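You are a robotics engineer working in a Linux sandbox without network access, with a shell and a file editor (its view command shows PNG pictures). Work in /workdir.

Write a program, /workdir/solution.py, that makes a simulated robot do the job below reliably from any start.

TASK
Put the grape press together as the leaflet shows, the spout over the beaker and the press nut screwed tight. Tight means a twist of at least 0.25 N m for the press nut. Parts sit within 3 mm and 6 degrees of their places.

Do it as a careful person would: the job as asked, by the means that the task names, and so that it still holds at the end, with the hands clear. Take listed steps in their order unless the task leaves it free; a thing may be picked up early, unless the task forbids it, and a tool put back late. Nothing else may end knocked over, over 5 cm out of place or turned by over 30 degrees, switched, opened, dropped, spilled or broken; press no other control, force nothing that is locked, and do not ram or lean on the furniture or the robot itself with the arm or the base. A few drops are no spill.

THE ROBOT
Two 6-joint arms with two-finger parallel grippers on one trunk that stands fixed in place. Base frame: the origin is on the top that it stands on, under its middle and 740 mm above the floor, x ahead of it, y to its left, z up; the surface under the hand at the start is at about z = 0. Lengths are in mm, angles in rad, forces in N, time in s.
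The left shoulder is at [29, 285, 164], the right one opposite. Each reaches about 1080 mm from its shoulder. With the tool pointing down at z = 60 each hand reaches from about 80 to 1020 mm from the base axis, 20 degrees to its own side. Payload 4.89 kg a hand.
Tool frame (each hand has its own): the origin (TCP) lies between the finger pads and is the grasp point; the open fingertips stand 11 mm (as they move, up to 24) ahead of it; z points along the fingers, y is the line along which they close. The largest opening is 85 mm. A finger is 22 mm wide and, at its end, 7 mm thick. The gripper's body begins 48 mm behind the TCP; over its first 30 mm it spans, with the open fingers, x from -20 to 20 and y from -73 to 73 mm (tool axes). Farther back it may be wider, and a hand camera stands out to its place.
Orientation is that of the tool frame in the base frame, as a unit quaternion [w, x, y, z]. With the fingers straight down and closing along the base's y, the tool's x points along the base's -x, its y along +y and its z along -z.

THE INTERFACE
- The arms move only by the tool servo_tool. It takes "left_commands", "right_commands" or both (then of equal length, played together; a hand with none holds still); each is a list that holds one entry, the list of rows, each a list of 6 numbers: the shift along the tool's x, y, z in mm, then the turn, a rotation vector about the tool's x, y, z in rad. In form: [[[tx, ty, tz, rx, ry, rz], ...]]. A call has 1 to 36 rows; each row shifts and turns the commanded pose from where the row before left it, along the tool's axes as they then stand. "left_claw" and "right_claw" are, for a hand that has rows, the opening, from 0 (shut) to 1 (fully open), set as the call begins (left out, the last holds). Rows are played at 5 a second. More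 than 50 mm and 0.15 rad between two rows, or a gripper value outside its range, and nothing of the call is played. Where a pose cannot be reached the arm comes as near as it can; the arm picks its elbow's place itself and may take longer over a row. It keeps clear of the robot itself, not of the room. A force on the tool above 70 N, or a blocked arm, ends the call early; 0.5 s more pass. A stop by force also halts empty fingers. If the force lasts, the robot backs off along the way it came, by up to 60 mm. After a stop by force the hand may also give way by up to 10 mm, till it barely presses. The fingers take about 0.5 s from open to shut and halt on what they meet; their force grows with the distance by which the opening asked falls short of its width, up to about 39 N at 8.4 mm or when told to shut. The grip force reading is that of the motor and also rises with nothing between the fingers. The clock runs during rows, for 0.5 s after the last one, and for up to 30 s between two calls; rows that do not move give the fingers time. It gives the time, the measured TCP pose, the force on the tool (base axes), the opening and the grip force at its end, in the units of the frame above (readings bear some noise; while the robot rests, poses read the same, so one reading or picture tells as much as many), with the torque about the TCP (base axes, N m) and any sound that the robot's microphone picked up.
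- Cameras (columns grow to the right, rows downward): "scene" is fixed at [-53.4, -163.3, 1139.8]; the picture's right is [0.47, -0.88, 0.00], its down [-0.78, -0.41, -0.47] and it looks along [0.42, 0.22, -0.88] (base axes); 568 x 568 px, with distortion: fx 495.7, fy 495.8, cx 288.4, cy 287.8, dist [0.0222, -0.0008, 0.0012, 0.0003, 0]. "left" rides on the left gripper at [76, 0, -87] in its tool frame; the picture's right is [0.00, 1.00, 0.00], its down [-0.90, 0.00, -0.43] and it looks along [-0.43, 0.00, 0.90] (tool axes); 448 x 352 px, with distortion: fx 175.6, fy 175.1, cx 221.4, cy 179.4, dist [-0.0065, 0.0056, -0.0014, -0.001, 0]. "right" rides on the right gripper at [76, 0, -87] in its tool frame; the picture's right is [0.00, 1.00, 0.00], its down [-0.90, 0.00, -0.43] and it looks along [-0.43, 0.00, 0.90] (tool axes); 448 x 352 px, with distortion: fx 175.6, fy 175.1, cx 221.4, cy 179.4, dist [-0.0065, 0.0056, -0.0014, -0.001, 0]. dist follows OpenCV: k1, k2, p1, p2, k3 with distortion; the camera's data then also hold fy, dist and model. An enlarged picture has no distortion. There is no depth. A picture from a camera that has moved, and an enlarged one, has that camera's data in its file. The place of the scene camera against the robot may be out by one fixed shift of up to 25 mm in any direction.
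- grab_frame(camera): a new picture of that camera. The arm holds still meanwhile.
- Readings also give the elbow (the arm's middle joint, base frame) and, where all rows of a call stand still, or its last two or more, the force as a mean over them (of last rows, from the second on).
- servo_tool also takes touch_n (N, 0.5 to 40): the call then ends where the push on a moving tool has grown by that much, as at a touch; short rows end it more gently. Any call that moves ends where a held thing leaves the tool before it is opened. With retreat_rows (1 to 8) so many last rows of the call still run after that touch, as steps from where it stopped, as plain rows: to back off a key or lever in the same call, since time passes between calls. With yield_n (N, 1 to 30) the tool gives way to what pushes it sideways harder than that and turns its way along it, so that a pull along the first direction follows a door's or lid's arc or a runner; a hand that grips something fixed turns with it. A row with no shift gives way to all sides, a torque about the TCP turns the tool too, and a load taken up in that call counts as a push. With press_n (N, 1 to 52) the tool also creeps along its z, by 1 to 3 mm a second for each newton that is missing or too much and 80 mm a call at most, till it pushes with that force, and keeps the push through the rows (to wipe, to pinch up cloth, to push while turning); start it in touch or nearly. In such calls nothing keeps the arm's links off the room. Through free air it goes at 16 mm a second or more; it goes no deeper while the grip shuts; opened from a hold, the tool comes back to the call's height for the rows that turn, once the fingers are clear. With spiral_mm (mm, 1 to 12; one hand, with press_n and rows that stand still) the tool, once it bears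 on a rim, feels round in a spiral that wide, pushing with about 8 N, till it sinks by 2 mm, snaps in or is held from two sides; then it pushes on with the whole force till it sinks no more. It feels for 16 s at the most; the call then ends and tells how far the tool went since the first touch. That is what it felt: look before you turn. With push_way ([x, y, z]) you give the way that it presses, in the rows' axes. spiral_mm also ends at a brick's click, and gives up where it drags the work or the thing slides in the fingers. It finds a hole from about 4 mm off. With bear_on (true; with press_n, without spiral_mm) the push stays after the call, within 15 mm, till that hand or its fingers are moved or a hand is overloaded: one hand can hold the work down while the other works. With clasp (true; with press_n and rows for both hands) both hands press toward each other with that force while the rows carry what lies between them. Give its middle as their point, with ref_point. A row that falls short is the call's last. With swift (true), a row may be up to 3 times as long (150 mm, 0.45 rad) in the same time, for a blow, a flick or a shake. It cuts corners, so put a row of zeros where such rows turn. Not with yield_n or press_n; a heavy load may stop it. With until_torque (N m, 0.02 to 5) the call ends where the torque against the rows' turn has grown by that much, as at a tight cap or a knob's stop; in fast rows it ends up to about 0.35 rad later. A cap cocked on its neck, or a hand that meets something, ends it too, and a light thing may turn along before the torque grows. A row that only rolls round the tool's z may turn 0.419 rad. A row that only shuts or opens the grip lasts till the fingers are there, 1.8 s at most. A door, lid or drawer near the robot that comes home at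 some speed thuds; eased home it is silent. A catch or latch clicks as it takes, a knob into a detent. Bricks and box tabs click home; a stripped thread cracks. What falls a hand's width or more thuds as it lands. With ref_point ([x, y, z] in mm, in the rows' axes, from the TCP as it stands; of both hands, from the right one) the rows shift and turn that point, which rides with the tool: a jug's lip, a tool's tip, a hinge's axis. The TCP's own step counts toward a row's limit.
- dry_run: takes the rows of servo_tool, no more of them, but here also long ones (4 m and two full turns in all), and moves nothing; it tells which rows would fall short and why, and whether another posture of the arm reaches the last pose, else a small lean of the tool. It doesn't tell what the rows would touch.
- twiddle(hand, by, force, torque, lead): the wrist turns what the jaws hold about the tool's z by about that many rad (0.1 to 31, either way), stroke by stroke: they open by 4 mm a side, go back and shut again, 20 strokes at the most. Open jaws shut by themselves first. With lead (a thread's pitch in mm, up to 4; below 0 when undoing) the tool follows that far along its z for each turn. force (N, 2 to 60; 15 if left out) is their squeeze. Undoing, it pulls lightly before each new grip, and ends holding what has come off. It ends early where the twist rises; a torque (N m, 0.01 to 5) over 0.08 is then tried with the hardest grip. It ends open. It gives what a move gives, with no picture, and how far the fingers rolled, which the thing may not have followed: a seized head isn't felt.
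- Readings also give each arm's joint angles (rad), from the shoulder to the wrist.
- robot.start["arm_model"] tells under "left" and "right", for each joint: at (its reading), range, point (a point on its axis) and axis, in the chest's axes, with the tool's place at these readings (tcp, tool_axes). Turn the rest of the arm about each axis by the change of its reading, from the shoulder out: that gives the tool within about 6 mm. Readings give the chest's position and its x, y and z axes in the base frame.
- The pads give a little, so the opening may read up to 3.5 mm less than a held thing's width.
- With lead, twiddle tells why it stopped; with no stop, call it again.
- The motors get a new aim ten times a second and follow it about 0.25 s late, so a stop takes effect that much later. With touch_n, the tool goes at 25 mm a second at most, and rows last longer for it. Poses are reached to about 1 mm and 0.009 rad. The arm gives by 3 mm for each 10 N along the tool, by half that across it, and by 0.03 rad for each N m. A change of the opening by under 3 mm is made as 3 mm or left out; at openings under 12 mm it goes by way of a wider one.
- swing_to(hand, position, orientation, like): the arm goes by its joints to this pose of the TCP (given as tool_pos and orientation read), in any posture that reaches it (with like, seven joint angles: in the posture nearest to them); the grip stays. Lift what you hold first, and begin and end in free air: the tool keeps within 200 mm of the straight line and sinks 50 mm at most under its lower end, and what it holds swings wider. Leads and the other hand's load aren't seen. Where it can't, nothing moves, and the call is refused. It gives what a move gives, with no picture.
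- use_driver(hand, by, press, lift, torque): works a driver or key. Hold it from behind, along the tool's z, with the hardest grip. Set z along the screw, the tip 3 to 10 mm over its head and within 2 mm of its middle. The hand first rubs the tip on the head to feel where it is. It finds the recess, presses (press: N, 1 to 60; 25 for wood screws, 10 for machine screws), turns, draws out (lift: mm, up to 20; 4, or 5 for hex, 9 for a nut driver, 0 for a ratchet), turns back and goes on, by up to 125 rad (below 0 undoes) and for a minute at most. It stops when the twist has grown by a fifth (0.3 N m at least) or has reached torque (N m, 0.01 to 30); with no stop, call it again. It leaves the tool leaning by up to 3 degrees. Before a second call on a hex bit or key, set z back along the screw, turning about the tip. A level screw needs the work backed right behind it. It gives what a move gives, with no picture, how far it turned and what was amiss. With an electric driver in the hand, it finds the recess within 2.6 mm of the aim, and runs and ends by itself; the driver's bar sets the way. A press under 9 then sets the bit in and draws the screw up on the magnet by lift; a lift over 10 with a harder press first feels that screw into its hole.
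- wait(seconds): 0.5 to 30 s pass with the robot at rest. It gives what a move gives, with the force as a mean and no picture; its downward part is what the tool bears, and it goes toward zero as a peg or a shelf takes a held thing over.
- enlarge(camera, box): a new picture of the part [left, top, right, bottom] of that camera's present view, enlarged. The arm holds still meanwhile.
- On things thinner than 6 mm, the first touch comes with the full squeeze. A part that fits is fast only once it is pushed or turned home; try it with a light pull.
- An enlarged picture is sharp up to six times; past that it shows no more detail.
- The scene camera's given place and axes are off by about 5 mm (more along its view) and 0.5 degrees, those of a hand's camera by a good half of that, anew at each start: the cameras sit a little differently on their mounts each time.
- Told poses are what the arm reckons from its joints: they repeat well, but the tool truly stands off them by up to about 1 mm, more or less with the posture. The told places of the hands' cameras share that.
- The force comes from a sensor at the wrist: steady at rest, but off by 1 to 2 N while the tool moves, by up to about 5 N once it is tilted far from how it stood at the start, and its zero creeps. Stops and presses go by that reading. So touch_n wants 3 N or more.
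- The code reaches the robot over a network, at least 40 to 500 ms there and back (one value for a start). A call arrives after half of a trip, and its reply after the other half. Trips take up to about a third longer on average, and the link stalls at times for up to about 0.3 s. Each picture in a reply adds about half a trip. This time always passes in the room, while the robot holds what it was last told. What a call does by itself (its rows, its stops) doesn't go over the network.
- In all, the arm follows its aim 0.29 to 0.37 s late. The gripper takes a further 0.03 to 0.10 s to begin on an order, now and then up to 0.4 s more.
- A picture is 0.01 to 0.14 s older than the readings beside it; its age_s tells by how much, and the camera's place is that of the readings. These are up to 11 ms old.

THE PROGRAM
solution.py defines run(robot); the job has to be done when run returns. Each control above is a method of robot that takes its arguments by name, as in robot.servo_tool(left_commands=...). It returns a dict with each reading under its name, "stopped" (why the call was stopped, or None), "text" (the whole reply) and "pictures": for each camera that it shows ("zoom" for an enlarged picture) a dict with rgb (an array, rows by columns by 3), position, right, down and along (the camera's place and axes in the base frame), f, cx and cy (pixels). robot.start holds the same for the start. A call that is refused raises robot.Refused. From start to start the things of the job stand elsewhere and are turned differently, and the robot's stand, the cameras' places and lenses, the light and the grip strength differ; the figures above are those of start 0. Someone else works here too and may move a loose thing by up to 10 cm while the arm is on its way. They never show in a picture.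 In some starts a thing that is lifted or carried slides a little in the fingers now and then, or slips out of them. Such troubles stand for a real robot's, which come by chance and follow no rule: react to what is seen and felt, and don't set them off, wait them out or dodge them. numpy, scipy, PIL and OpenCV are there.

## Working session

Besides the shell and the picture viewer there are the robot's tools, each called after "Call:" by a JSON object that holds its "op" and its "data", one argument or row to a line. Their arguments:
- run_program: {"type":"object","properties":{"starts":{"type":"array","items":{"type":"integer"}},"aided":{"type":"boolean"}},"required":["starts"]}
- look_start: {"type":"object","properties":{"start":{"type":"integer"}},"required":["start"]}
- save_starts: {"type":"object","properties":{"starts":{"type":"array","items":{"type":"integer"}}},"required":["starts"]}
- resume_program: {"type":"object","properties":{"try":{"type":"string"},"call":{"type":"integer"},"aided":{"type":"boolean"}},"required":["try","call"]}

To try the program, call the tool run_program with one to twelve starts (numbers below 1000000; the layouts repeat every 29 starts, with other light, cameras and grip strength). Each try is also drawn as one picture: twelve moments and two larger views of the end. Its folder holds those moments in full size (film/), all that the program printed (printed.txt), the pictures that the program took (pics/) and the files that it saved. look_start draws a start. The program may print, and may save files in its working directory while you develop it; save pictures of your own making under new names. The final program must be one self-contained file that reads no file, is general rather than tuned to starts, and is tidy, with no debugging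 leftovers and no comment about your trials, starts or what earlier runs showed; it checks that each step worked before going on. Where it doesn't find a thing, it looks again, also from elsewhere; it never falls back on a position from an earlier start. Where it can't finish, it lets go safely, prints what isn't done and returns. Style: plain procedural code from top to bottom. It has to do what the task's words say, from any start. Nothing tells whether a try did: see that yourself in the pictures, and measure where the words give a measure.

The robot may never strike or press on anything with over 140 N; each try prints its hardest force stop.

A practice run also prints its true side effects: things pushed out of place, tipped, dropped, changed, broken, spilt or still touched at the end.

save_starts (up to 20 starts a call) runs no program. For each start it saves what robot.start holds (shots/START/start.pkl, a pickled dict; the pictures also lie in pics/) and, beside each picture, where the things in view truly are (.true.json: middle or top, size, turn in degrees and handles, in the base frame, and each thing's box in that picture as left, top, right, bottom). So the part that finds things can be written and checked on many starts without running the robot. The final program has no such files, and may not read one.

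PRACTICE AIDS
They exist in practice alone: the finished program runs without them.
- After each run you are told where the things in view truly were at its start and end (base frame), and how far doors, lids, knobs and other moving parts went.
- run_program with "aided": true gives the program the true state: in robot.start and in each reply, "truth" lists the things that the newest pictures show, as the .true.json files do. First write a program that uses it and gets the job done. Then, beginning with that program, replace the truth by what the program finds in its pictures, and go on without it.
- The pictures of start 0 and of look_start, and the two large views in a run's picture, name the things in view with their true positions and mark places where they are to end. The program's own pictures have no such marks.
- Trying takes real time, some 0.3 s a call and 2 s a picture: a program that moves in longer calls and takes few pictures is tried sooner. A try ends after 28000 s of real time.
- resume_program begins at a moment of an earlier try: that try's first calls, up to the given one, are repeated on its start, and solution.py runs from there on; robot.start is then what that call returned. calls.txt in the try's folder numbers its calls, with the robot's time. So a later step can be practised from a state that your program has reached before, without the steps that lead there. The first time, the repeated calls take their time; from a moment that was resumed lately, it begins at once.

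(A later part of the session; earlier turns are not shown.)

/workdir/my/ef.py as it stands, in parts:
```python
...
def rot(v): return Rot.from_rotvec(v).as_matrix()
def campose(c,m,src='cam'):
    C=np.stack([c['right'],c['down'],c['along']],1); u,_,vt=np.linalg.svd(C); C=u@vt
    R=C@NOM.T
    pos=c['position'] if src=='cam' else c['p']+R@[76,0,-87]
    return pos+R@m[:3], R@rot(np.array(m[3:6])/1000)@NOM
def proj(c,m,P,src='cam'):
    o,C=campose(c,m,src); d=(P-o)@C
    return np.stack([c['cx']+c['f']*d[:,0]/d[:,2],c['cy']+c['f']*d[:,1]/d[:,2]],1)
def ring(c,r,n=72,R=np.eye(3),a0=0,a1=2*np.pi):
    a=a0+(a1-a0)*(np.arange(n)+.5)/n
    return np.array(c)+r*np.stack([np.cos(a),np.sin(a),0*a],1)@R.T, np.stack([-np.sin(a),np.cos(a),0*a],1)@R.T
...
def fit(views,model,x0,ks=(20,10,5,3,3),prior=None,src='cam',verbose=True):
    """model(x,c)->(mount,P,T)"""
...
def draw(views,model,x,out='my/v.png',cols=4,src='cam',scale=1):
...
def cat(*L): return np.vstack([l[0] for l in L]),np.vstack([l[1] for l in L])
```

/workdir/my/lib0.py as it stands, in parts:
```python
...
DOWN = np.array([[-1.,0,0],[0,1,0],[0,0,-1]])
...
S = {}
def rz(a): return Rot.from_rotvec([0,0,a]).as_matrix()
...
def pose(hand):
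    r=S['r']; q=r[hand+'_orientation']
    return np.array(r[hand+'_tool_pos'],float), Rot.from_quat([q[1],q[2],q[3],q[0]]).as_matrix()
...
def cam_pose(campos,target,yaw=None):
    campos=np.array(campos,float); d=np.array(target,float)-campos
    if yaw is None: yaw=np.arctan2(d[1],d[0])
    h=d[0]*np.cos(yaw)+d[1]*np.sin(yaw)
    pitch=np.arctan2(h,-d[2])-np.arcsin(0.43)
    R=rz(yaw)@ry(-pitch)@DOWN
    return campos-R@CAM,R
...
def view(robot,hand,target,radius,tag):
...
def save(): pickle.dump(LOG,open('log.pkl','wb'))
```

View /workdir/my/v.png

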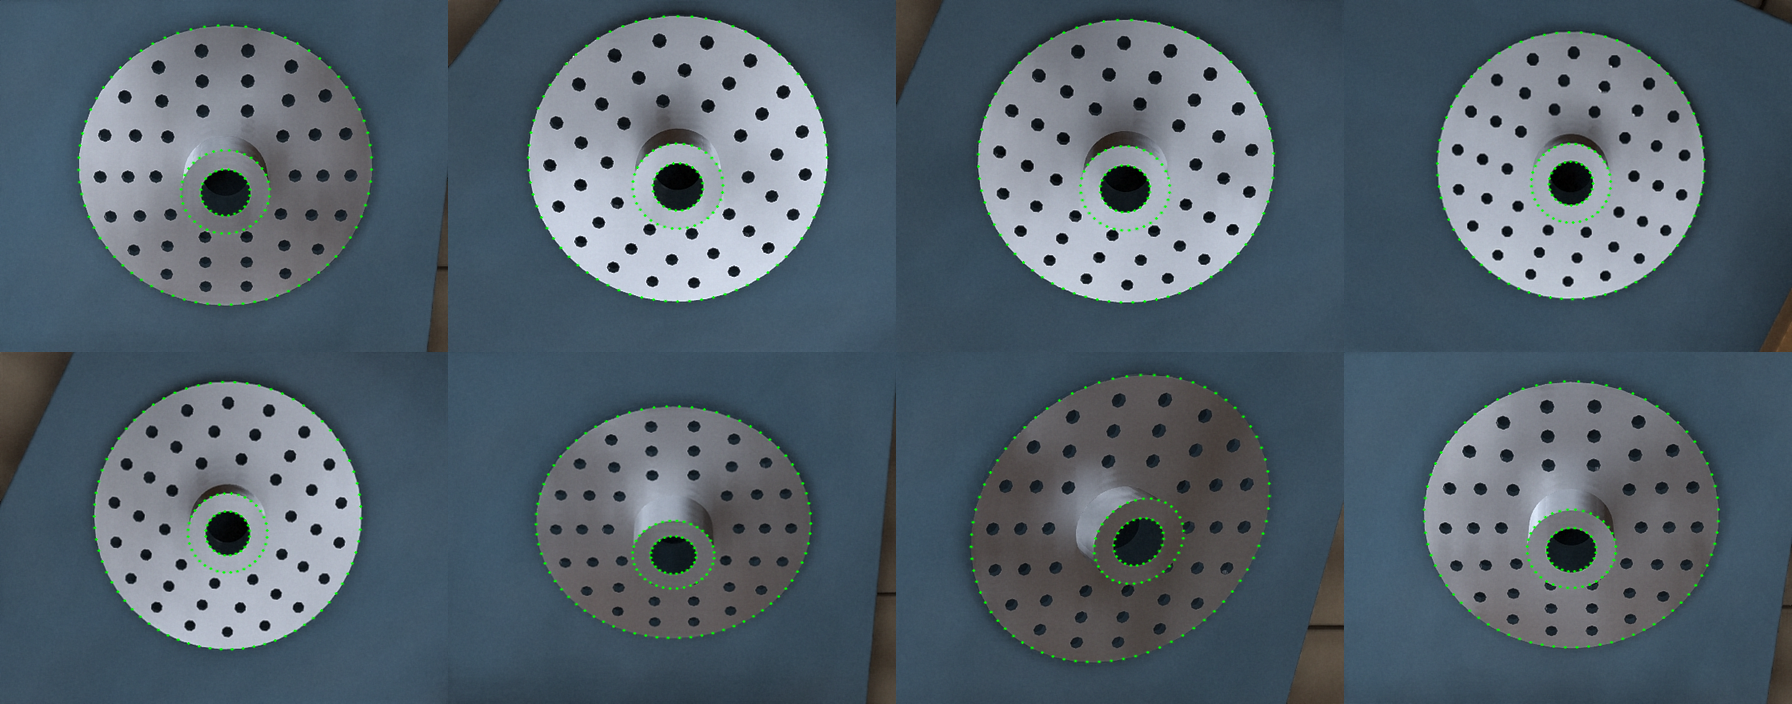

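```bash
cd /workdir; cat >> my/ef.py <<'E'
def ortho(c,m,o,ex,ey,ur,vr,sc,grid=10,src='tool',lab=20):
    U,V=np.meshgrid(np.arange(ur[0],ur[1],1/sc),np.arange(vr[0],vr[1],1/sc))
    P=np.array(o)+U.reshape(-1,1)*ex+V.reshape(-1,1)*ey
    uv=proj(c,m,P,src).reshape(*U.shape,2).astype(np.float32)
    im=cv2.remap(c['rgb'],uv[...,0],uv[...,1],cv2.INTER_CUBIC)
    if grid:
        ov=im.copy()
        for u in np.arange(np.ceil(ur[0]/grid)*grid,ur[1],grid):
            x=int(round((u-ur[0])*sc)); cv2.line(ov,(x,0),(x,im.shape[0]),(0,255,0),1)
        for v in np.arange(np.ceil(vr[0]/grid)*grid,vr[1],grid):
            y=int(round((v-vr[0])*sc)); cv2.line(ov,(0,y),(im.shape[1],y),(0,255,0),1)
        im=cv2.addWeighted(im,0.75,ov,0.25,0)
        for u in np.arange(np.ceil(ur[0]/lab)*lab,ur[1],lab): cv2.putText(im,'%g'%u,(int((u-ur[0])*sc)-6,10),0,0.35,(255,255,0),1)
        for v in np.arange(np.ceil(vr[0]/lab)*lab,vr[1],lab): cv2.putText(im,'%g'%v,(0,int((v-vr[0])*sc)+4),0,0.35,(255,255,0),1)
    return im
E
cat > my/t4.py <<'E'
import sys; sys.path.insert(0,'my')
from ef import *
L=[c for c in pickle.load(open('runs/007_start0/log.pkl','rb')) if c['tag'][:4]=='side']
ims=[]
for c in L[1:6]:
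    p,R=c['other']
    c['rgb']=(255*(c['rgb']/255.)**0.6).astype(np.uint8)
    ims.append(ortho(c,np.zeros(6),p,R[:,1] if c['tag']=='side' else R[:,0],R[:,2],(-95,95) ,(-150,35),3))
ims.append(0*ims[0])
cv2.imwrite('my/v.png',np.vstack([np.hstack(ims[:3]),np.hstack(ims[3:])])[...,::-1])
E
python3 my/t4.py
```

```text
(no output)
```

View /workdir/my/v.png

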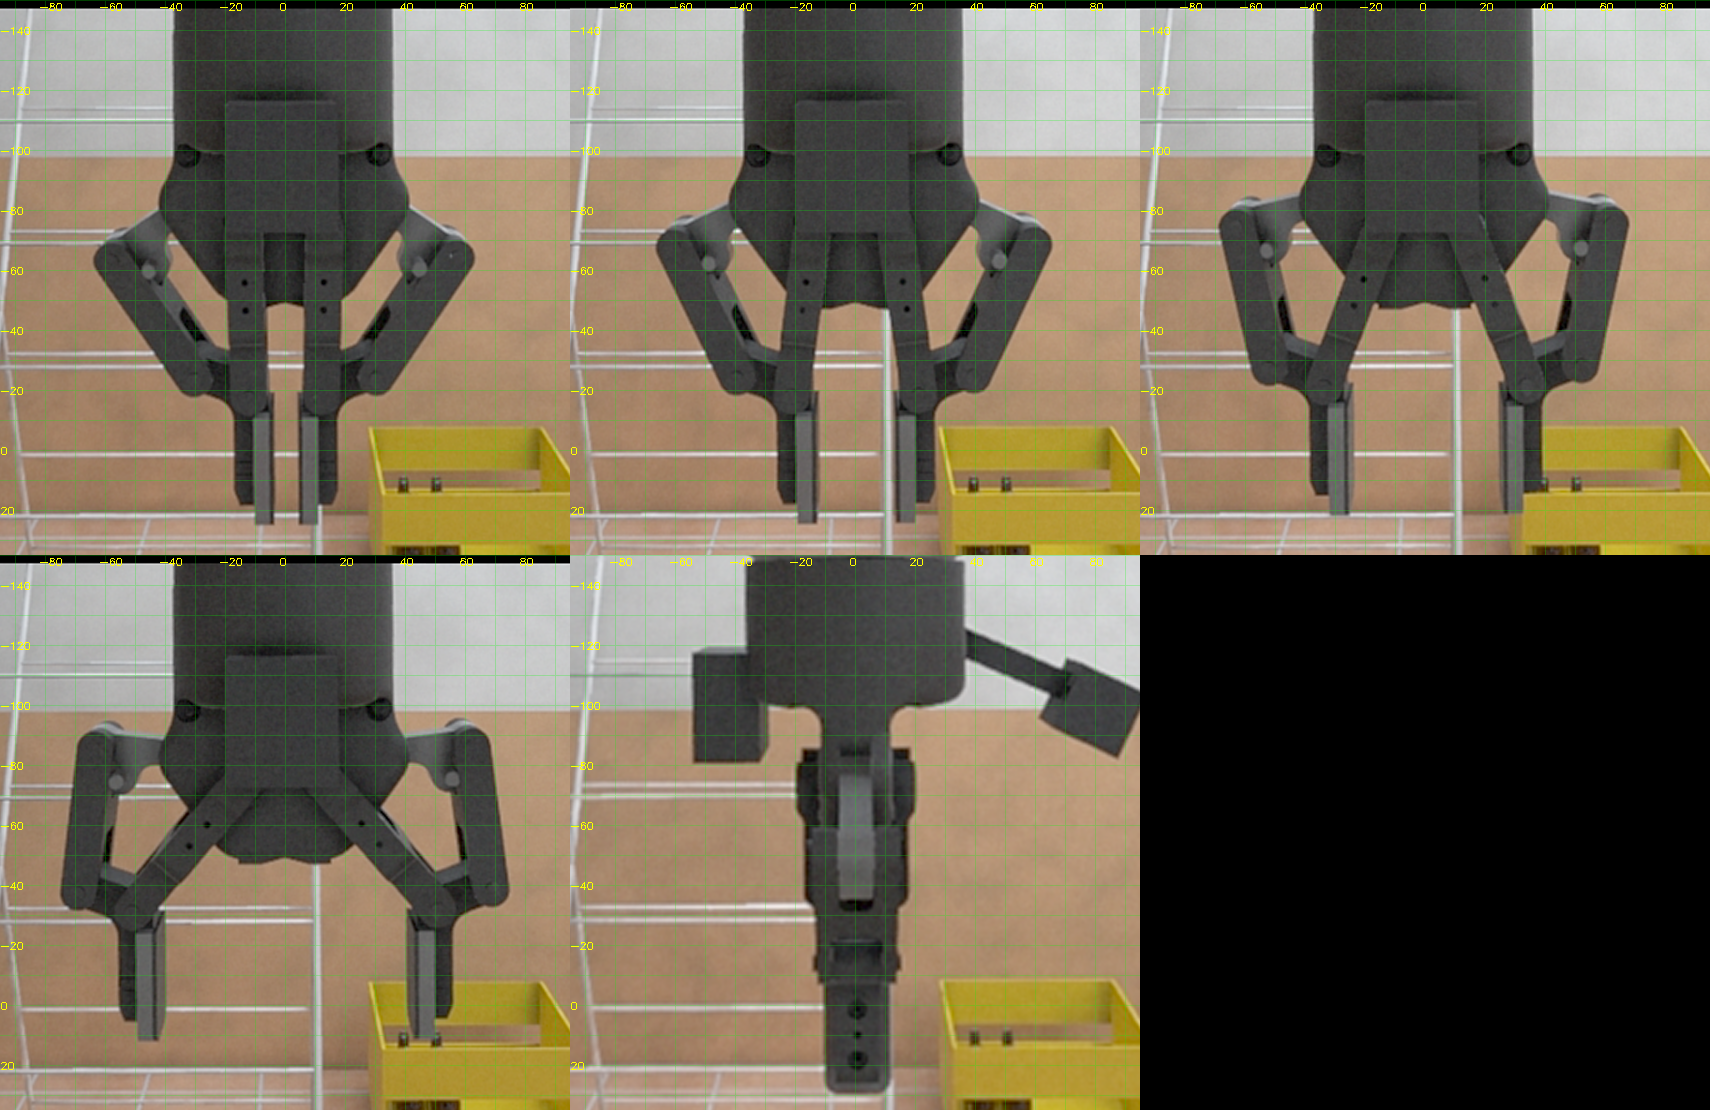

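```bash
cd /workdir; cat >> my/lib0.py <<'E'
BASE={'left':np.array([60.,420]),'right':np.array([60.,-420])}
def heading(hand,p):
    d=np.array(p[:2])-BASE[hand]
    return np.arctan2(d[1],d[0])+(1 if hand=='left' else -1)*np.arcsin(min(1,127/np.linalg.norm(d)))
def split(hand,p,R):
    q=Rot.from_matrix(R@DOWN.T).as_quat(); h=heading(hand,p)
    yaw=(2*np.arctan2(q[2],q[3])-h+np.pi)%(2*np.pi)-np.pi+h
    return yaw,Rot.from_matrix(rz(-yaw)@R@DOWN.T).as_rotvec()
def move(robot,hand,p,R,step=45,quiet=True,**kw):
    p0,R0=pose(hand); p=np.array(p,float)
    y0,s0=split(hand,p0,R0); y1,s1=split(hand,p,R)
    n=max(1,int(np.ceil(max(np.linalg.norm(p-p0)/step,(abs(y1-y0)+np.linalg.norm(s1-s0))/0.14))))
    rows=[];Ra=R0
    for i in range(1,n+1):
        Rb=rz(y0+(y1-y0)*i/n)@Rot.from_rotvec(s0+(s1-s0)*i/n).as_matrix()@DOWN
        rows.append([*map(float,Ra.T@(p-p0)/n),*map(float,Rot.from_matrix(Ra.T@Rb).as_rotvec())]); Ra=Rb
    rows+=[[0.]*6]
    for i in range(0,len(rows),36):
        S['r']=robot.servo_tool(**{hand+'_commands':[rows[i:i+36]]},**kw)
    q,Q=pose(hand)
    if not quiet or S['r']['stopped'] or np.linalg.norm(q-p)>2: print(hand,np.round(p,1),'err',np.round(q-p,1),np.round(1000*Rot.from_matrix(Q@R.T).as_rotvec()),S['r']['stopped'])
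    return S['r']
def orbit(robot,hand,T,rad,tag,cams):
    for c in cams:
        c=np.array(c,float); yaw=c[3] if len(c)>3 else None
        p,R=cam_pose(np.array(T)+c[:3],T,yaw)
        p,R=cam_pose(np.array(T)+c[:3],np.array(T)-R[:,0]*0.15*np.linalg.norm(c[:3]),yaw)
        move(robot,hand,p,R)
        view(robot,hand,T,rad,tag)
E
cat my/lib0.py > solution.py; cat >> solution.py <<'E'
def run(robot):
    S['r']=robot.start
    move(robot,'right',[400,-300,380],DOWN)
    SP=np.array([390,70.,0])
    for hand in ('left','right'):
        move(robot,hand,[390,70,330],DOWN)
        h=heading(hand,SP)
        for yaw in (-2.3,-0.8,0.8,2.3):
            move(robot,hand,[390,70,270],rz(h+yaw)@DOWN,quiet=False)
            view(robot,hand,[390,70,110],90,'cal')
            view(robot,hand,[390,70,215],15,'tip')
            view(robot,hand,[290,70,40],50,'rec')
        for d in ((-90,0),(60,0),(0,80),(0,-80)):
            move(robot,hand,[390+d[0],70+d[1],290],DOWN,quiet=False)
            view(robot,hand,[390,70,110],90,'cal')
            view(robot,hand,[390,70,215],15,'tip')
            view(robot,hand,[290,70,40],50,'rec')
        if hand=='left':
            for k in range(3):
                S['r']=robot.servo_tool(left_commands=[[[0]*6]]); print('zero',pose(hand)[0])
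            for k in range(5):
                S['r']=robot.servo_tool(left_commands=[[[0.3,0,0,0,0,0]]]); print('small',pose(hand)[0])
            for k in range(5):
                S['r']=robot.servo_tool(left_commands=[[[-1,0,0,0,0,0],[0]*6]]); print('one',pose(hand)[0])
            for k in range(3):
                move(robot,hand,[390,70,270],DOWN,quiet=False)
            move(robot,hand,[390,300,330],DOWN)
            orbit(robot,hand,[403,480,27],90,'pan',[(0,0,230,0),(-90,0,220),(0,-130,220),(-50,100,220)])
            orbit(robot,hand,[403,440,27],25,'sock',[(0,0,170,0),(-70,0,160),(0,-90,160),(0,90,160)])
            move(robot,hand,[390,300,250],DOWN)
            orbit(robot,hand,[454,240,45],35,'beaker',[(0,0,200,0),(-100,0,180),(-50,130,170)])
            orbit(robot,hand,[322,240,25],60,'nut',[(0,0,200,0),(-80,0,180),(0,130,170),(90,90,170)])
            orbit(robot,hand,[229,323,25],30,'washer',[(0,0,200,0),(80,80,180),(100,-60,170)])
            orbit(robot,hand,[210,463,22],75,'hoop',[(40,0,260,0),(130,-60,220,np.pi/2),(130,80,220,-np.pi/2)])
            move(robot,hand,[390,350,350],DOWN)
    move(robot,hand,[390,-200,330],DOWN)
    orbit(robot,hand,[359,-274,40],55,'plate',[(0,0,230,0),(-100,0,220),(0,130,220),(-30,-130,220)])
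    orbit(robot,hand,[261,-375,21],35,'block',[(30,0,220,0),(50,100,200),(60,-100,200)])
    move(robot,hand,[390,-200,330],DOWN)
    orbit(robot,hand,[454,-214,100],30,'stave',[(0,0,190,0),(-80,0,170),(0,-80,170),(0,80,170)])
    save()
E
```

```text
(no output)
```

Call:
{"op": "run_program", "data": {
  "starts": [0]
}}

```text
start 0: the program ran to its end; ended at 215 s after 152 calls; force stops 0; side effects: none; picture: runs/008_start0/film.png
truly, at the start (base frame, mm): press stand middle [350.0, 70.0, 112.0], turned -90.0 degrees; juice pan middle [403.0, 500.0, 27.0], turned 178.0 degrees; top hoop middle [210.0, 463.0, 22.0], turned -22.0 degrees; enamel beaker middle [454.0, 240.0, 38.0], turned -94.0 degrees; thrust washer middle [229.0, 323.0, 25.0], turned -94.0 degrees; stave middle [453.0, -102.0, 64.0], turned -90.0 degrees; stave middle [453.0, -158.0, 64.0], turned -90.0 degrees; stave middle [454.0, -214.0, 64.0], turned -90.0 degrees; stave middle [454.0, -270.0, 64.0], turned -90.0 degrees; stave middle [454.0, -326.0, 64.0], turned -90.0 degrees; stave middle [508.0, -101.0, 64.0], turned -90.0 degrees; stave middle [508.0, -157.0, 64.0], turned -90.0 degrees; stave middle [509.0, -213.0, 64.0], turned -90.0 degrees; stave middle [509.0, -269.0, 64.0], turned -90.0 degrees; stave middle [509.0, -325.0, 64.0], turned -90.0 degrees; strainer disc middle [358.0, -129.0, 23.0], turned -90.0 degrees
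truly, at the end (base frame, mm): press stand middle [350.0, 70.0, 112.0], turned -90.0 degrees; juice pan middle [403.0, 500.0, 27.0], turned 178.0 degrees; top hoop middle [210.0, 463.0, 22.0], turned -22.0 degrees; enamel beaker middle [454.0, 240.0, 38.0], turned -94.0 degrees; thrust washer middle [229.0, 323.0, 25.0], turned -94.0 degrees; stave middle [453.0, -102.0, 64.0], turned -90.0 degrees; stave middle [453.0, -158.0, 64.0], turned -90.0 degrees; stave middle [454.0, -214.0, 64.0], turned -90.0 degrees; stave middle [454.0, -270.0, 64.0], turned -90.0 degrees; stave middle [454.0, -326.0, 64.0], turned -90.0 degrees; stave middle [508.0, -101.0, 64.0], turned -90.0 degrees; stave middle [508.0, -157.0, 64.0], turned -90.0 degrees; stave middle [509.0, -213.0, 64.0], turned -90.0 degrees; stave middle [509.0, -269.0, 64.0], turned -90.0 degrees; stave middle [509.0, -325.0, 64.0], turned -90.0 degrees; strainer disc middle [358.0, -129.0, 23.0], turned -90.0 degrees
left [390.  70. 270.] err [ 0.2  0.  -0.7] [ 2.  2. -1.] None
left [390.  70. 270.] err [0.2 0.3 0.2] [-2.  1.  2.] None
left [390.  70. 270.] err [0.2 0.3 0.5] [ 0.  0. -2.] None
left [390.  70. 270.] err [0.2 0.4 0.1] [ 4. -1.  3.] None
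left [300.  70. 290.] err [-0.3 -0.5 -0.5] [-6. -6.  0.] None
left [450.  70. 290.] err [ 0.7  0.2 -0.3] [2. 4. 0.] None
left [390. 150. 290.] err [-0.5  0.  -0.1] [2. 2. 0.] None
left [390. -10. 290.] err [-0.1 -0.4  0.2] [ 0. -2.  0.] None
zero [389.9 -10.2 290.2]
zero [389.9 -10.2 290.3]
zero [389.9 -10.2 290.2]
small [389.9 -10.2 290.2]
small [389.9 -10.2 290.2]
small [389.9 -10.2 290.2]
small [389.1 -10.7 290.1]
small [388.4  -9.8 290.2]
one [389.8 -10.2 290.2]
one [390.9  -9.6 290.1]
one [391.2 -10.6 290.1]
one [392.2 -10.2 290. ]
one [393.5 -10.7 290.1]
left [390.  70. 270.] err [-0.2  0.5  0.3] [-2. -2.  0.] None
left [390.  70. 270.] err [-0.1  0.3  0.4] [ 0. -2.  0.] None
left [390.  70. 270.] err [ 0.6 -0.7 -0.5] [ 0. -2.  0.] None
left [242.  336.  138.9] err [13.4 -5.1 -8.9] [229. -66. 946.] None
left [245.6 313.1 132.7] err [ 8.5 17.4 -2.2] [ 198. -266. 2326.] None
right [390.  70. 270.] err [-0.6  0.1 -0.2] [4. 7. 7.] None
right [390.  70. 270.] err [0.  0.2 0.5] [-6. -6. -3.] None
right [390.  70. 270.] err [0.  0.2 0.4] [ 6. -0.  1.] None
right [390.  70. 270.] err [-0.1  0.3  0.5] [-6.  2. -2.] None
right [300.  70. 290.] err [-0.1 -1.   0.4] [2. 0. 0.] None
right [450.  70. 290.] err [ 0.4  0.2 -0.4] [0. 0. 2.] None
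right [390. 150. 290.] err [-0.3  0.2 -0.2] [ 0. -2.  2.] None
right [390. -10. 290.] err [-0.2 -0.6  0.1] [ 2. -2.  0.] None
right [ 273.4 -395.7  151.7] err [-1.8 24.8 -1.4] [   -3.    14. -2612.] None
```

```bash
cd /workdir; cat > my/t5.py <<'E'
import sys; sys.path.insert(0,'my')
from ef import *
L=pickle.load(open('runs/008_start0/log.pkl','rb'))
ims=[c['rgb'] for c in L if c['hand']=='left' and c['tag'] in('cal','tip','rec')][:12]
cv2.imwrite('my/v.png',np.vstack([np.hstack(ims[i::3]) for i in range(3)])[...,::-1])
E
python3 my/t5.py
```

```text
(no output)
```

View /workdir/my/v.png

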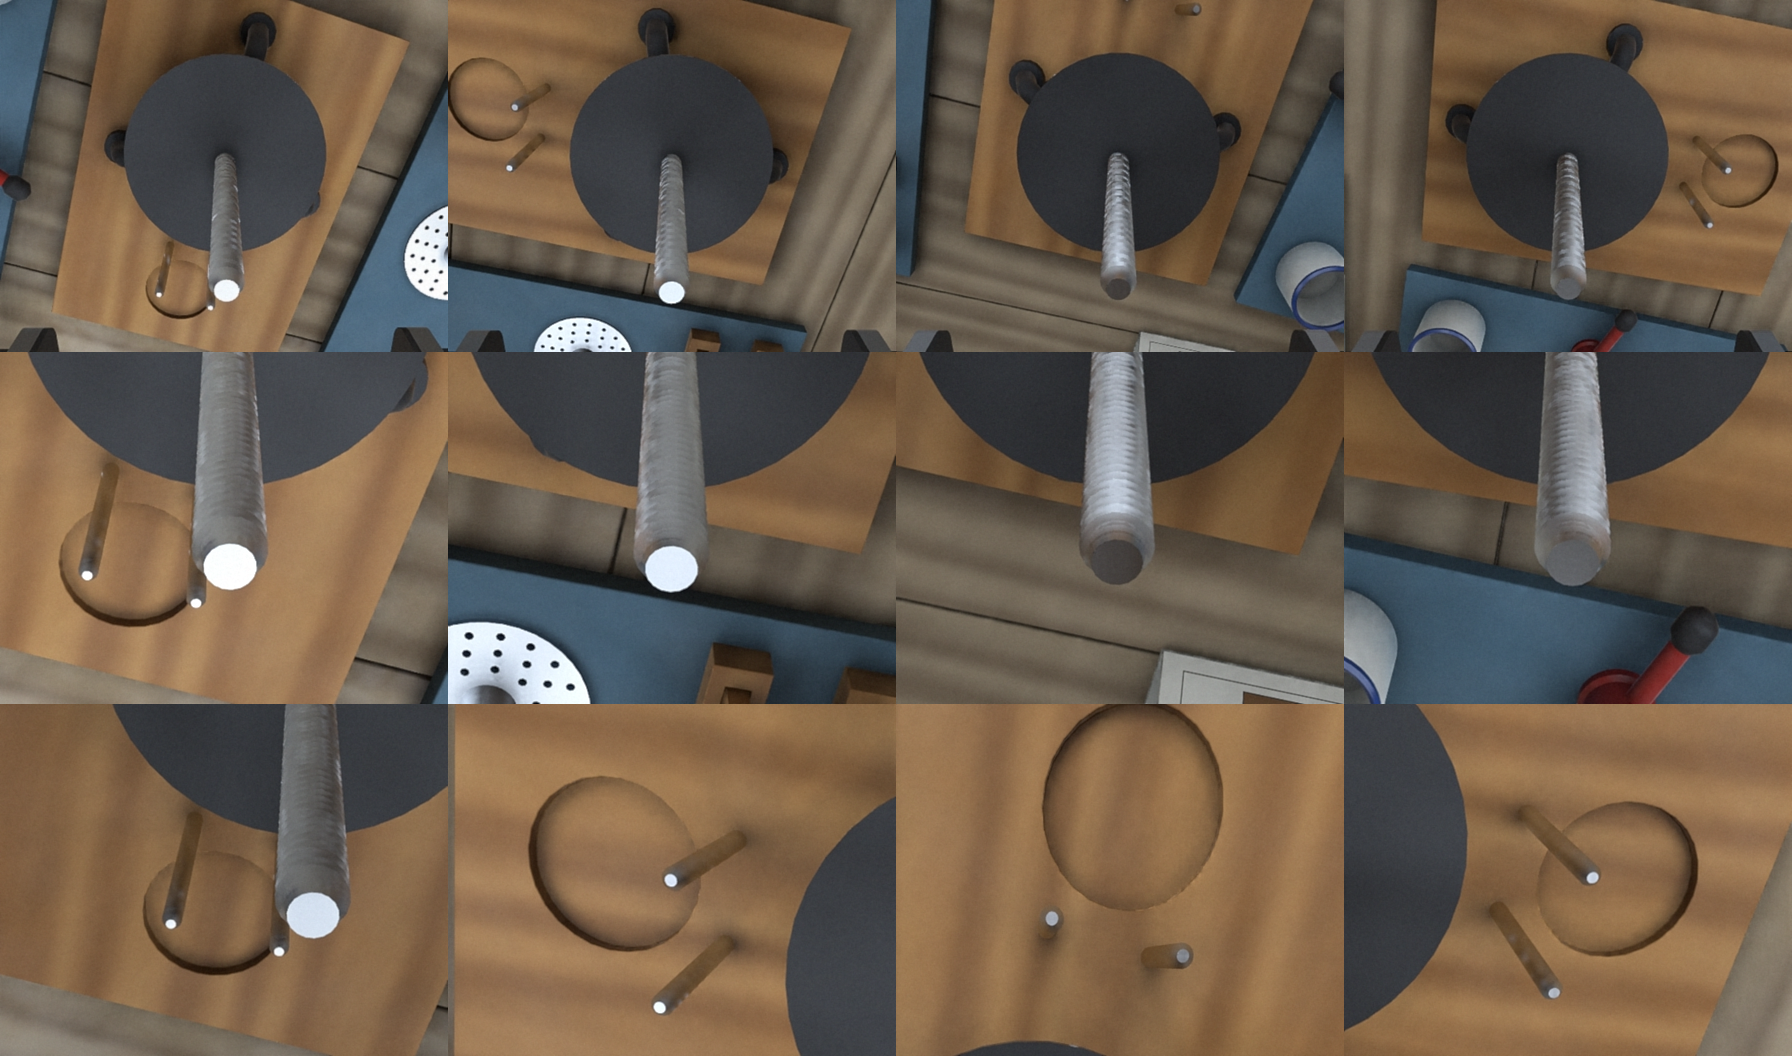

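```bash
cd /workdir; cat >> my/ef.py <<'E'
def line(a,b,n=20):
    a=np.array(a,float);b=np.array(b,float);t=(np.arange(n)[:,None]+.5)/n
    return a+(b-a)*t,np.tile((b-a)/np.linalg.norm(b-a),(n,1))
def tri(obs,m,src='tool'):
    A=np.zeros((3,3));b=np.zeros(3)
    for c,(u,v) in obs:
        o,C=campose(c,m,src); d=C@[(u-c['cx'])/c['f'],(v-c['cy'])/c['f'],1]; d/=np.linalg.norm(d)
        M=np.eye(3)-np.outer(d,d);A+=M;b+=M@o
    return np.linalg.solve(A,b)
E
cat > my/t5.py <<'E'
import sys; sys.path.insert(0,'my')
from ef import *
A=pickle.load(open('runs/008_start0/log.pkl','rb'))
M={}
for hand in ('left','right'):
    L=[c for c in A if c['hand']==hand and c['tag'] in('cal','tip','rec')]
    cal=L[0::3]
    if hand=='left':
        print(tri([(L[1],(230,214)),(L[4],(223,217)),(L[7],(219,210)),(L[10],(228,211))],np.zeros(6)))
        print(tri([(L[0],(225,158)),(L[3],(223,158)),(L[6],(221,156)),(L[9],(223,156))],np.zeros(6)))
        print(tri([(L[2],(171,220)),(L[5],(223,176)),(L[8],(286,252)),(L[11],(209,288))],np.zeros(6)))
        print(tri([(L[2],(279,248)),(L[5],(211,303)),(L[8],(155,214)),(L[11],(248,173))],np.zeros(6)))
        print(tri([(L[2],(213,209)),(L[5],(167,159)),(L[8],(236,102)),(L[11],(273,174))],np.zeros(6)))
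    def m0(x,c): return (x[:6],)+ring([x[6],x[7],x[8]],x[9])
    pr=lambda x:np.r_[x[:3]/3,x[3:6]/5]
    x=fit(cal,m0,[0]*6+[390,70,74,60],ks=(15,10,5,3),src='tool',prior=pr);print(x)
    def m1(x,c):
        c0=np.array([x[6],x[7],0]);z=np.array([0,0,1.])
        R=rot([0,0,x[12]/1000])
        l=[ring(c0+z*x[8],x[9]),ring(c0+z*x[10],x[11],24),ring(c0+R@[x[13],0,x[14]],x[15],36)]
        for s in(-1,1): l.append(ring(c0+R@[x[16],s*x[17],x[18]],x[19],12))
        for s in(-1,1): l.append(line(c0+R@[-175,s*95,x[14]],c0+R@[95,s*95,x[14]]))
        l.append(line(c0+R@[x[20],-95,x[14]],c0+R@[x[20],95,x[14]]));l.append(line(c0+R@[x[20]-270,-95,x[14]],c0+R@[x[20]-270,95,x[14]]))
        return (x[:6],)+cat(*l)
    x=fit(L,m1,list(x)+[225,4,0,-122,18,27,-90,18.5,90,1.5,95],ks=(8,6,4,3,3),src='tool',prior=pr);print(x)
    M[hand]=x[:6]
    if hand=='left': draw(L[:12],m1,x,src='tool')
pickle.dump(M,open('my/M8.pkl','wb'))
E
python3 my/t5.py
```

```text
[390.01  69.48 226.37]
[389.5   69.35  74.09]
[306.85  85.03 103.82]
[306.86  53.38 103.87]
[270.76  69.2   30.89]
med res [0.13 0.15 0.18 0.16 0.31 0.12 0.31 0.27]
[  3.89  -0.01   0.31  -1.66   3.01   4.54 389.56  69.63  66.08  60.15]
med res [0.18 0.51 0.31 0.2  0.24 0.48 0.14 0.44 0.37 0.25 0.42 0.25 0.33 0.88 0.31 0.17 0.36 0.47 0.34 0.77 1.13 0.33 0.27 0.29]
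[   3.76   -0.02   -0.47   -1.55    3.4     4.6   389.56   69.6    67.36   60.06  225.77    3.82   -1.02 -125.4    13.27   27.11  -89.18   17.84   88.06    0.08   94.67]
med res [0.17 0.2  0.21 0.11 0.28 0.3  0.19 0.23]
[ -0.33  -0.37  28.4    1.2   -2.16  -1.93 390.26  70.7   44.86  60.11]
med res [0.44 0.47 0.76 0.27 0.69 0.95 0.25 0.67 0.55 0.36 0.3  0.43 0.81 1.19 0.7  0.45 0.29 0.88 0.6  0.92 0.82 0.58 0.41 1.12]
[  -1.52    0.01   32.17    2.4     1.96   -1.18  390.25   70.69   41.07   60.05  221.13    4.23   -2.11 -122.95   10.25   27.39  -90.43   18.12   85.5     1.36   96.13]
```

View /workdir/my/v.png

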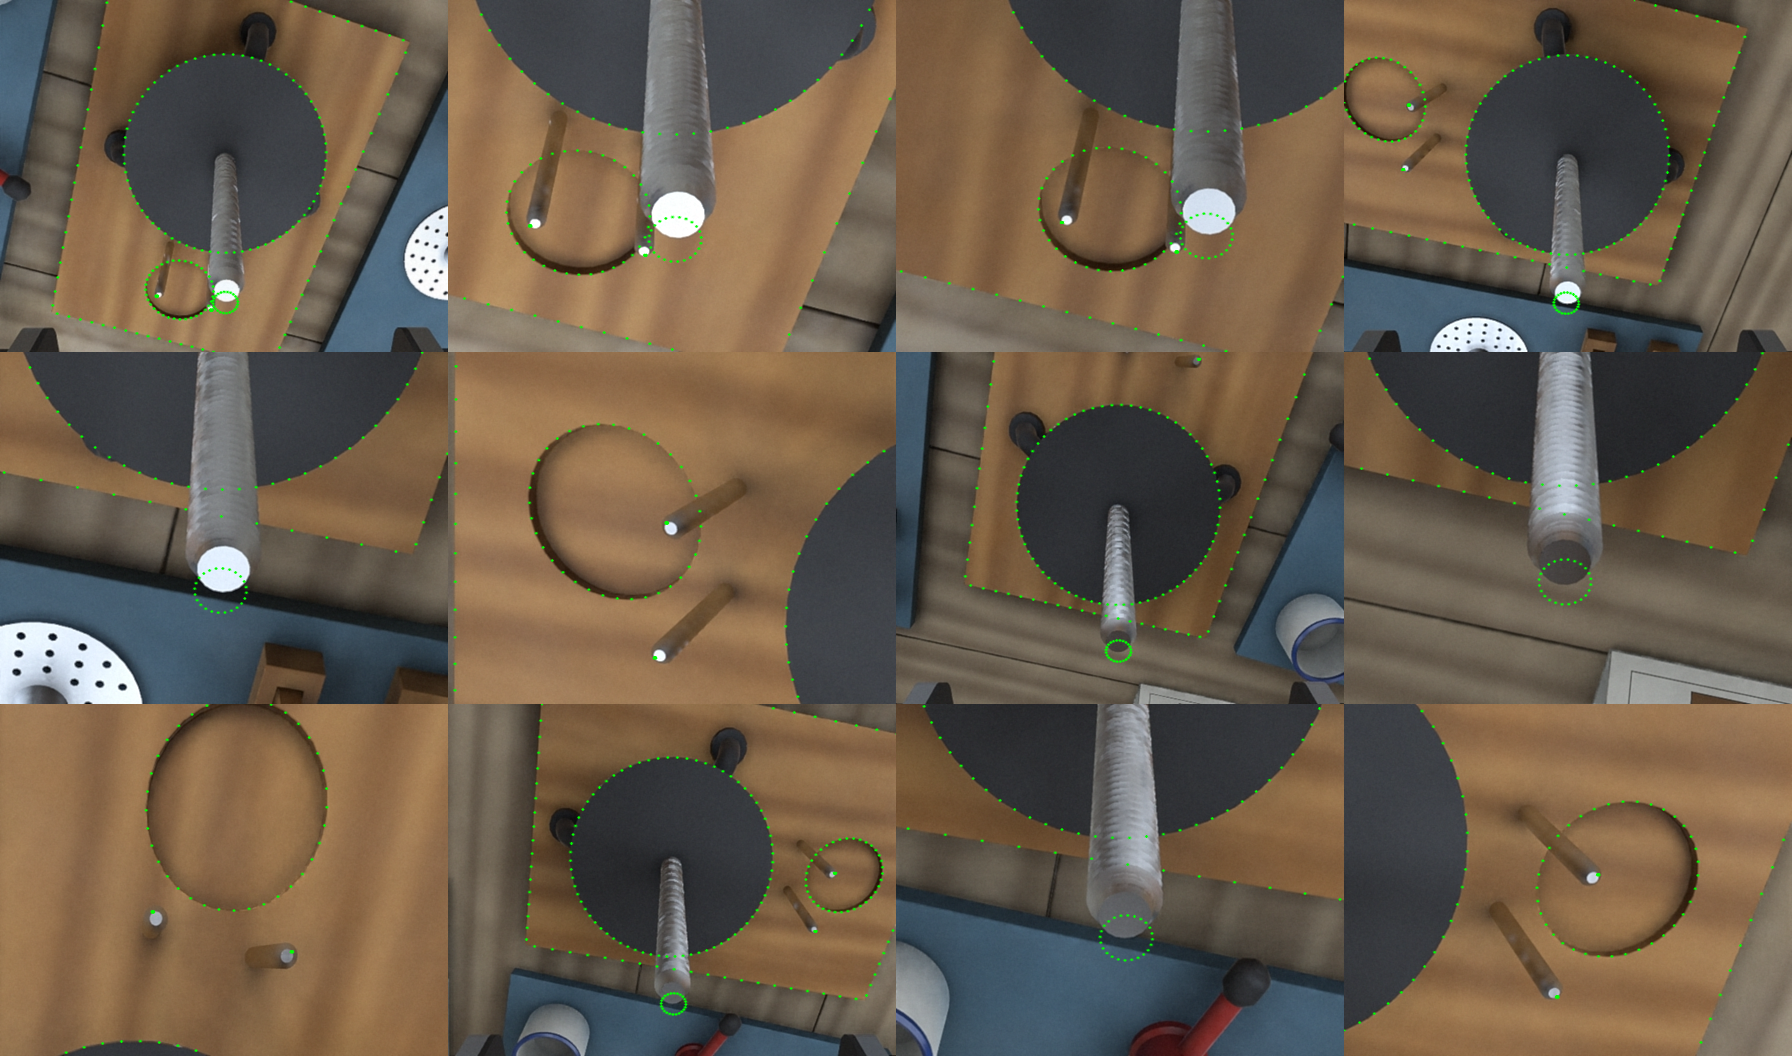

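```bash
cd /workdir; cat > my/t5.py <<'E'
import sys; sys.path.insert(0,'my')
from ef import *
A=pickle.load(open('runs/008_start0/log.pkl','rb'))
M={}
for hand in ('left','right'):
    L=[c for c in A if c['hand']==hand and c['tag'] in('cal','tip','rec')]
    cal=L[0::3]
    def m0(x,c): return (x[:6],)+ring([x[6],x[7],72.5],x[9])
    pr=lambda x:np.r_[x[:3]/3,x[3:6]/5]
    x=fit(cal,m0,[0]*6+[390,70,72.5,60],ks=(15,10,5,3),src='tool',prior=pr);print(x)
    def m1(x,c):
        c0=np.array([x[6],x[7],0]);z=np.array([0,0,1.])
        R=rot([0,0,x[12]/1000])
        l=[ring(c0+z*x[8],x[9]),ring(c0+z*225,x[11],24),ring(c0+R@[x[13],0,x[14]],x[15],36)]
        for s in(-1,1): l.append(ring(c0+R@[x[16],s*x[17],x[18]],1.6,12))
        for s in(-1,1): l.append(line(c0+R@[-175,s*x[10],x[14]],c0+R@[95,s*x[10],x[14]]))
        l.append(line(c0+R@[x[20],-95,x[14]],c0+R@[x[20],95,x[14]]));l.append(line(c0+R@[x[19],-95,x[14]],c0+R@[x[19],95,x[14]]))
        return (x[:6],)+cat(*l)
    x=fit(L,m1,list(x)+[95,4.2,0,-125,18.5,27,-90,17.5,94,-175,95],ks=(8,6,4,3,3),src='tool',prior=pr);print(x)
    M[hand]=x[:6]
    if hand=='right': draw(L[:12],m1,x,src='tool')
pickle.dump(M,open('my/M8.pkl','wb'))
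E
python3 my/t5.py; python3 - <<'E'
import pickle,numpy as np,cv2
A=pickle.load(open('/workdir/runs/008_start0/log.pkl','rb'))
ims=[]
for i,c in enumerate(A):
    if c['tag'] in ('cal','tip','rec'): continue
    im=c['rgb'].copy(); cv2.putText(im,f"{i} {c['tag']}",(4,14),0,0.5,(255,255,0),1); ims.append(im)
print(len(ims))
ims+=[0*ims[0]]*4
cv2.imwrite('/workdir/my/v1.png',np.vstack([np.hstack(ims[i:i+4]) for i in range(0,16,4)])[...,::-1])
cv2.imwrite('/workdir/my/v2.png',np.vstack([np.hstack(ims[i:i+4]) for i in range(16,32,4)])[...,::-1])
E
```

```text
med res [0.15 0.13 0.2  0.15 0.32 0.13 0.34 0.27]
[  3.96  -0.01  -6.1   -1.7    2.76   4.74 389.58  69.61 490.58  60.15]
med res [0.19 0.42 0.28 0.25 0.23 0.29 0.16 0.34 0.26 0.29 0.41 0.24 0.23 0.24 0.34 0.26 0.58 0.31 0.34 1.03 0.92 0.16 0.31 0.3 ]
[   4.45   -0.23   -6.91   -2.07    1.7     4.81  389.91   69.51  493.72   60.44   95.11    4.02   -1.72 -125.87   19.46   27.14  -88.58   16.86   93.92 -176.05   94.55]
med res [0.42 0.26 0.12 0.22 0.3  0.37 0.2  0.25]
[ -0.61  -0.53   0.56   0.55  -1.37  -2.03 390.29  70.71 480.45  60.15]
med res [0.27 1.31 0.72 0.37 0.38 0.59 0.33 0.65 0.29 0.41 0.3  0.38 0.29 0.53 0.27 0.36 0.81 1.2  0.25 0.28 0.26 0.29 0.31 0.43]
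[  -0.19   -1.19   -0.25   -0.48   -2.27   -3.89  390.29   70.41  481.79   60.94   95.06    4.      0.03 -125.39   19.16   27.11  -88.2    16.83   93.8  -175.43   95.04]
32
```

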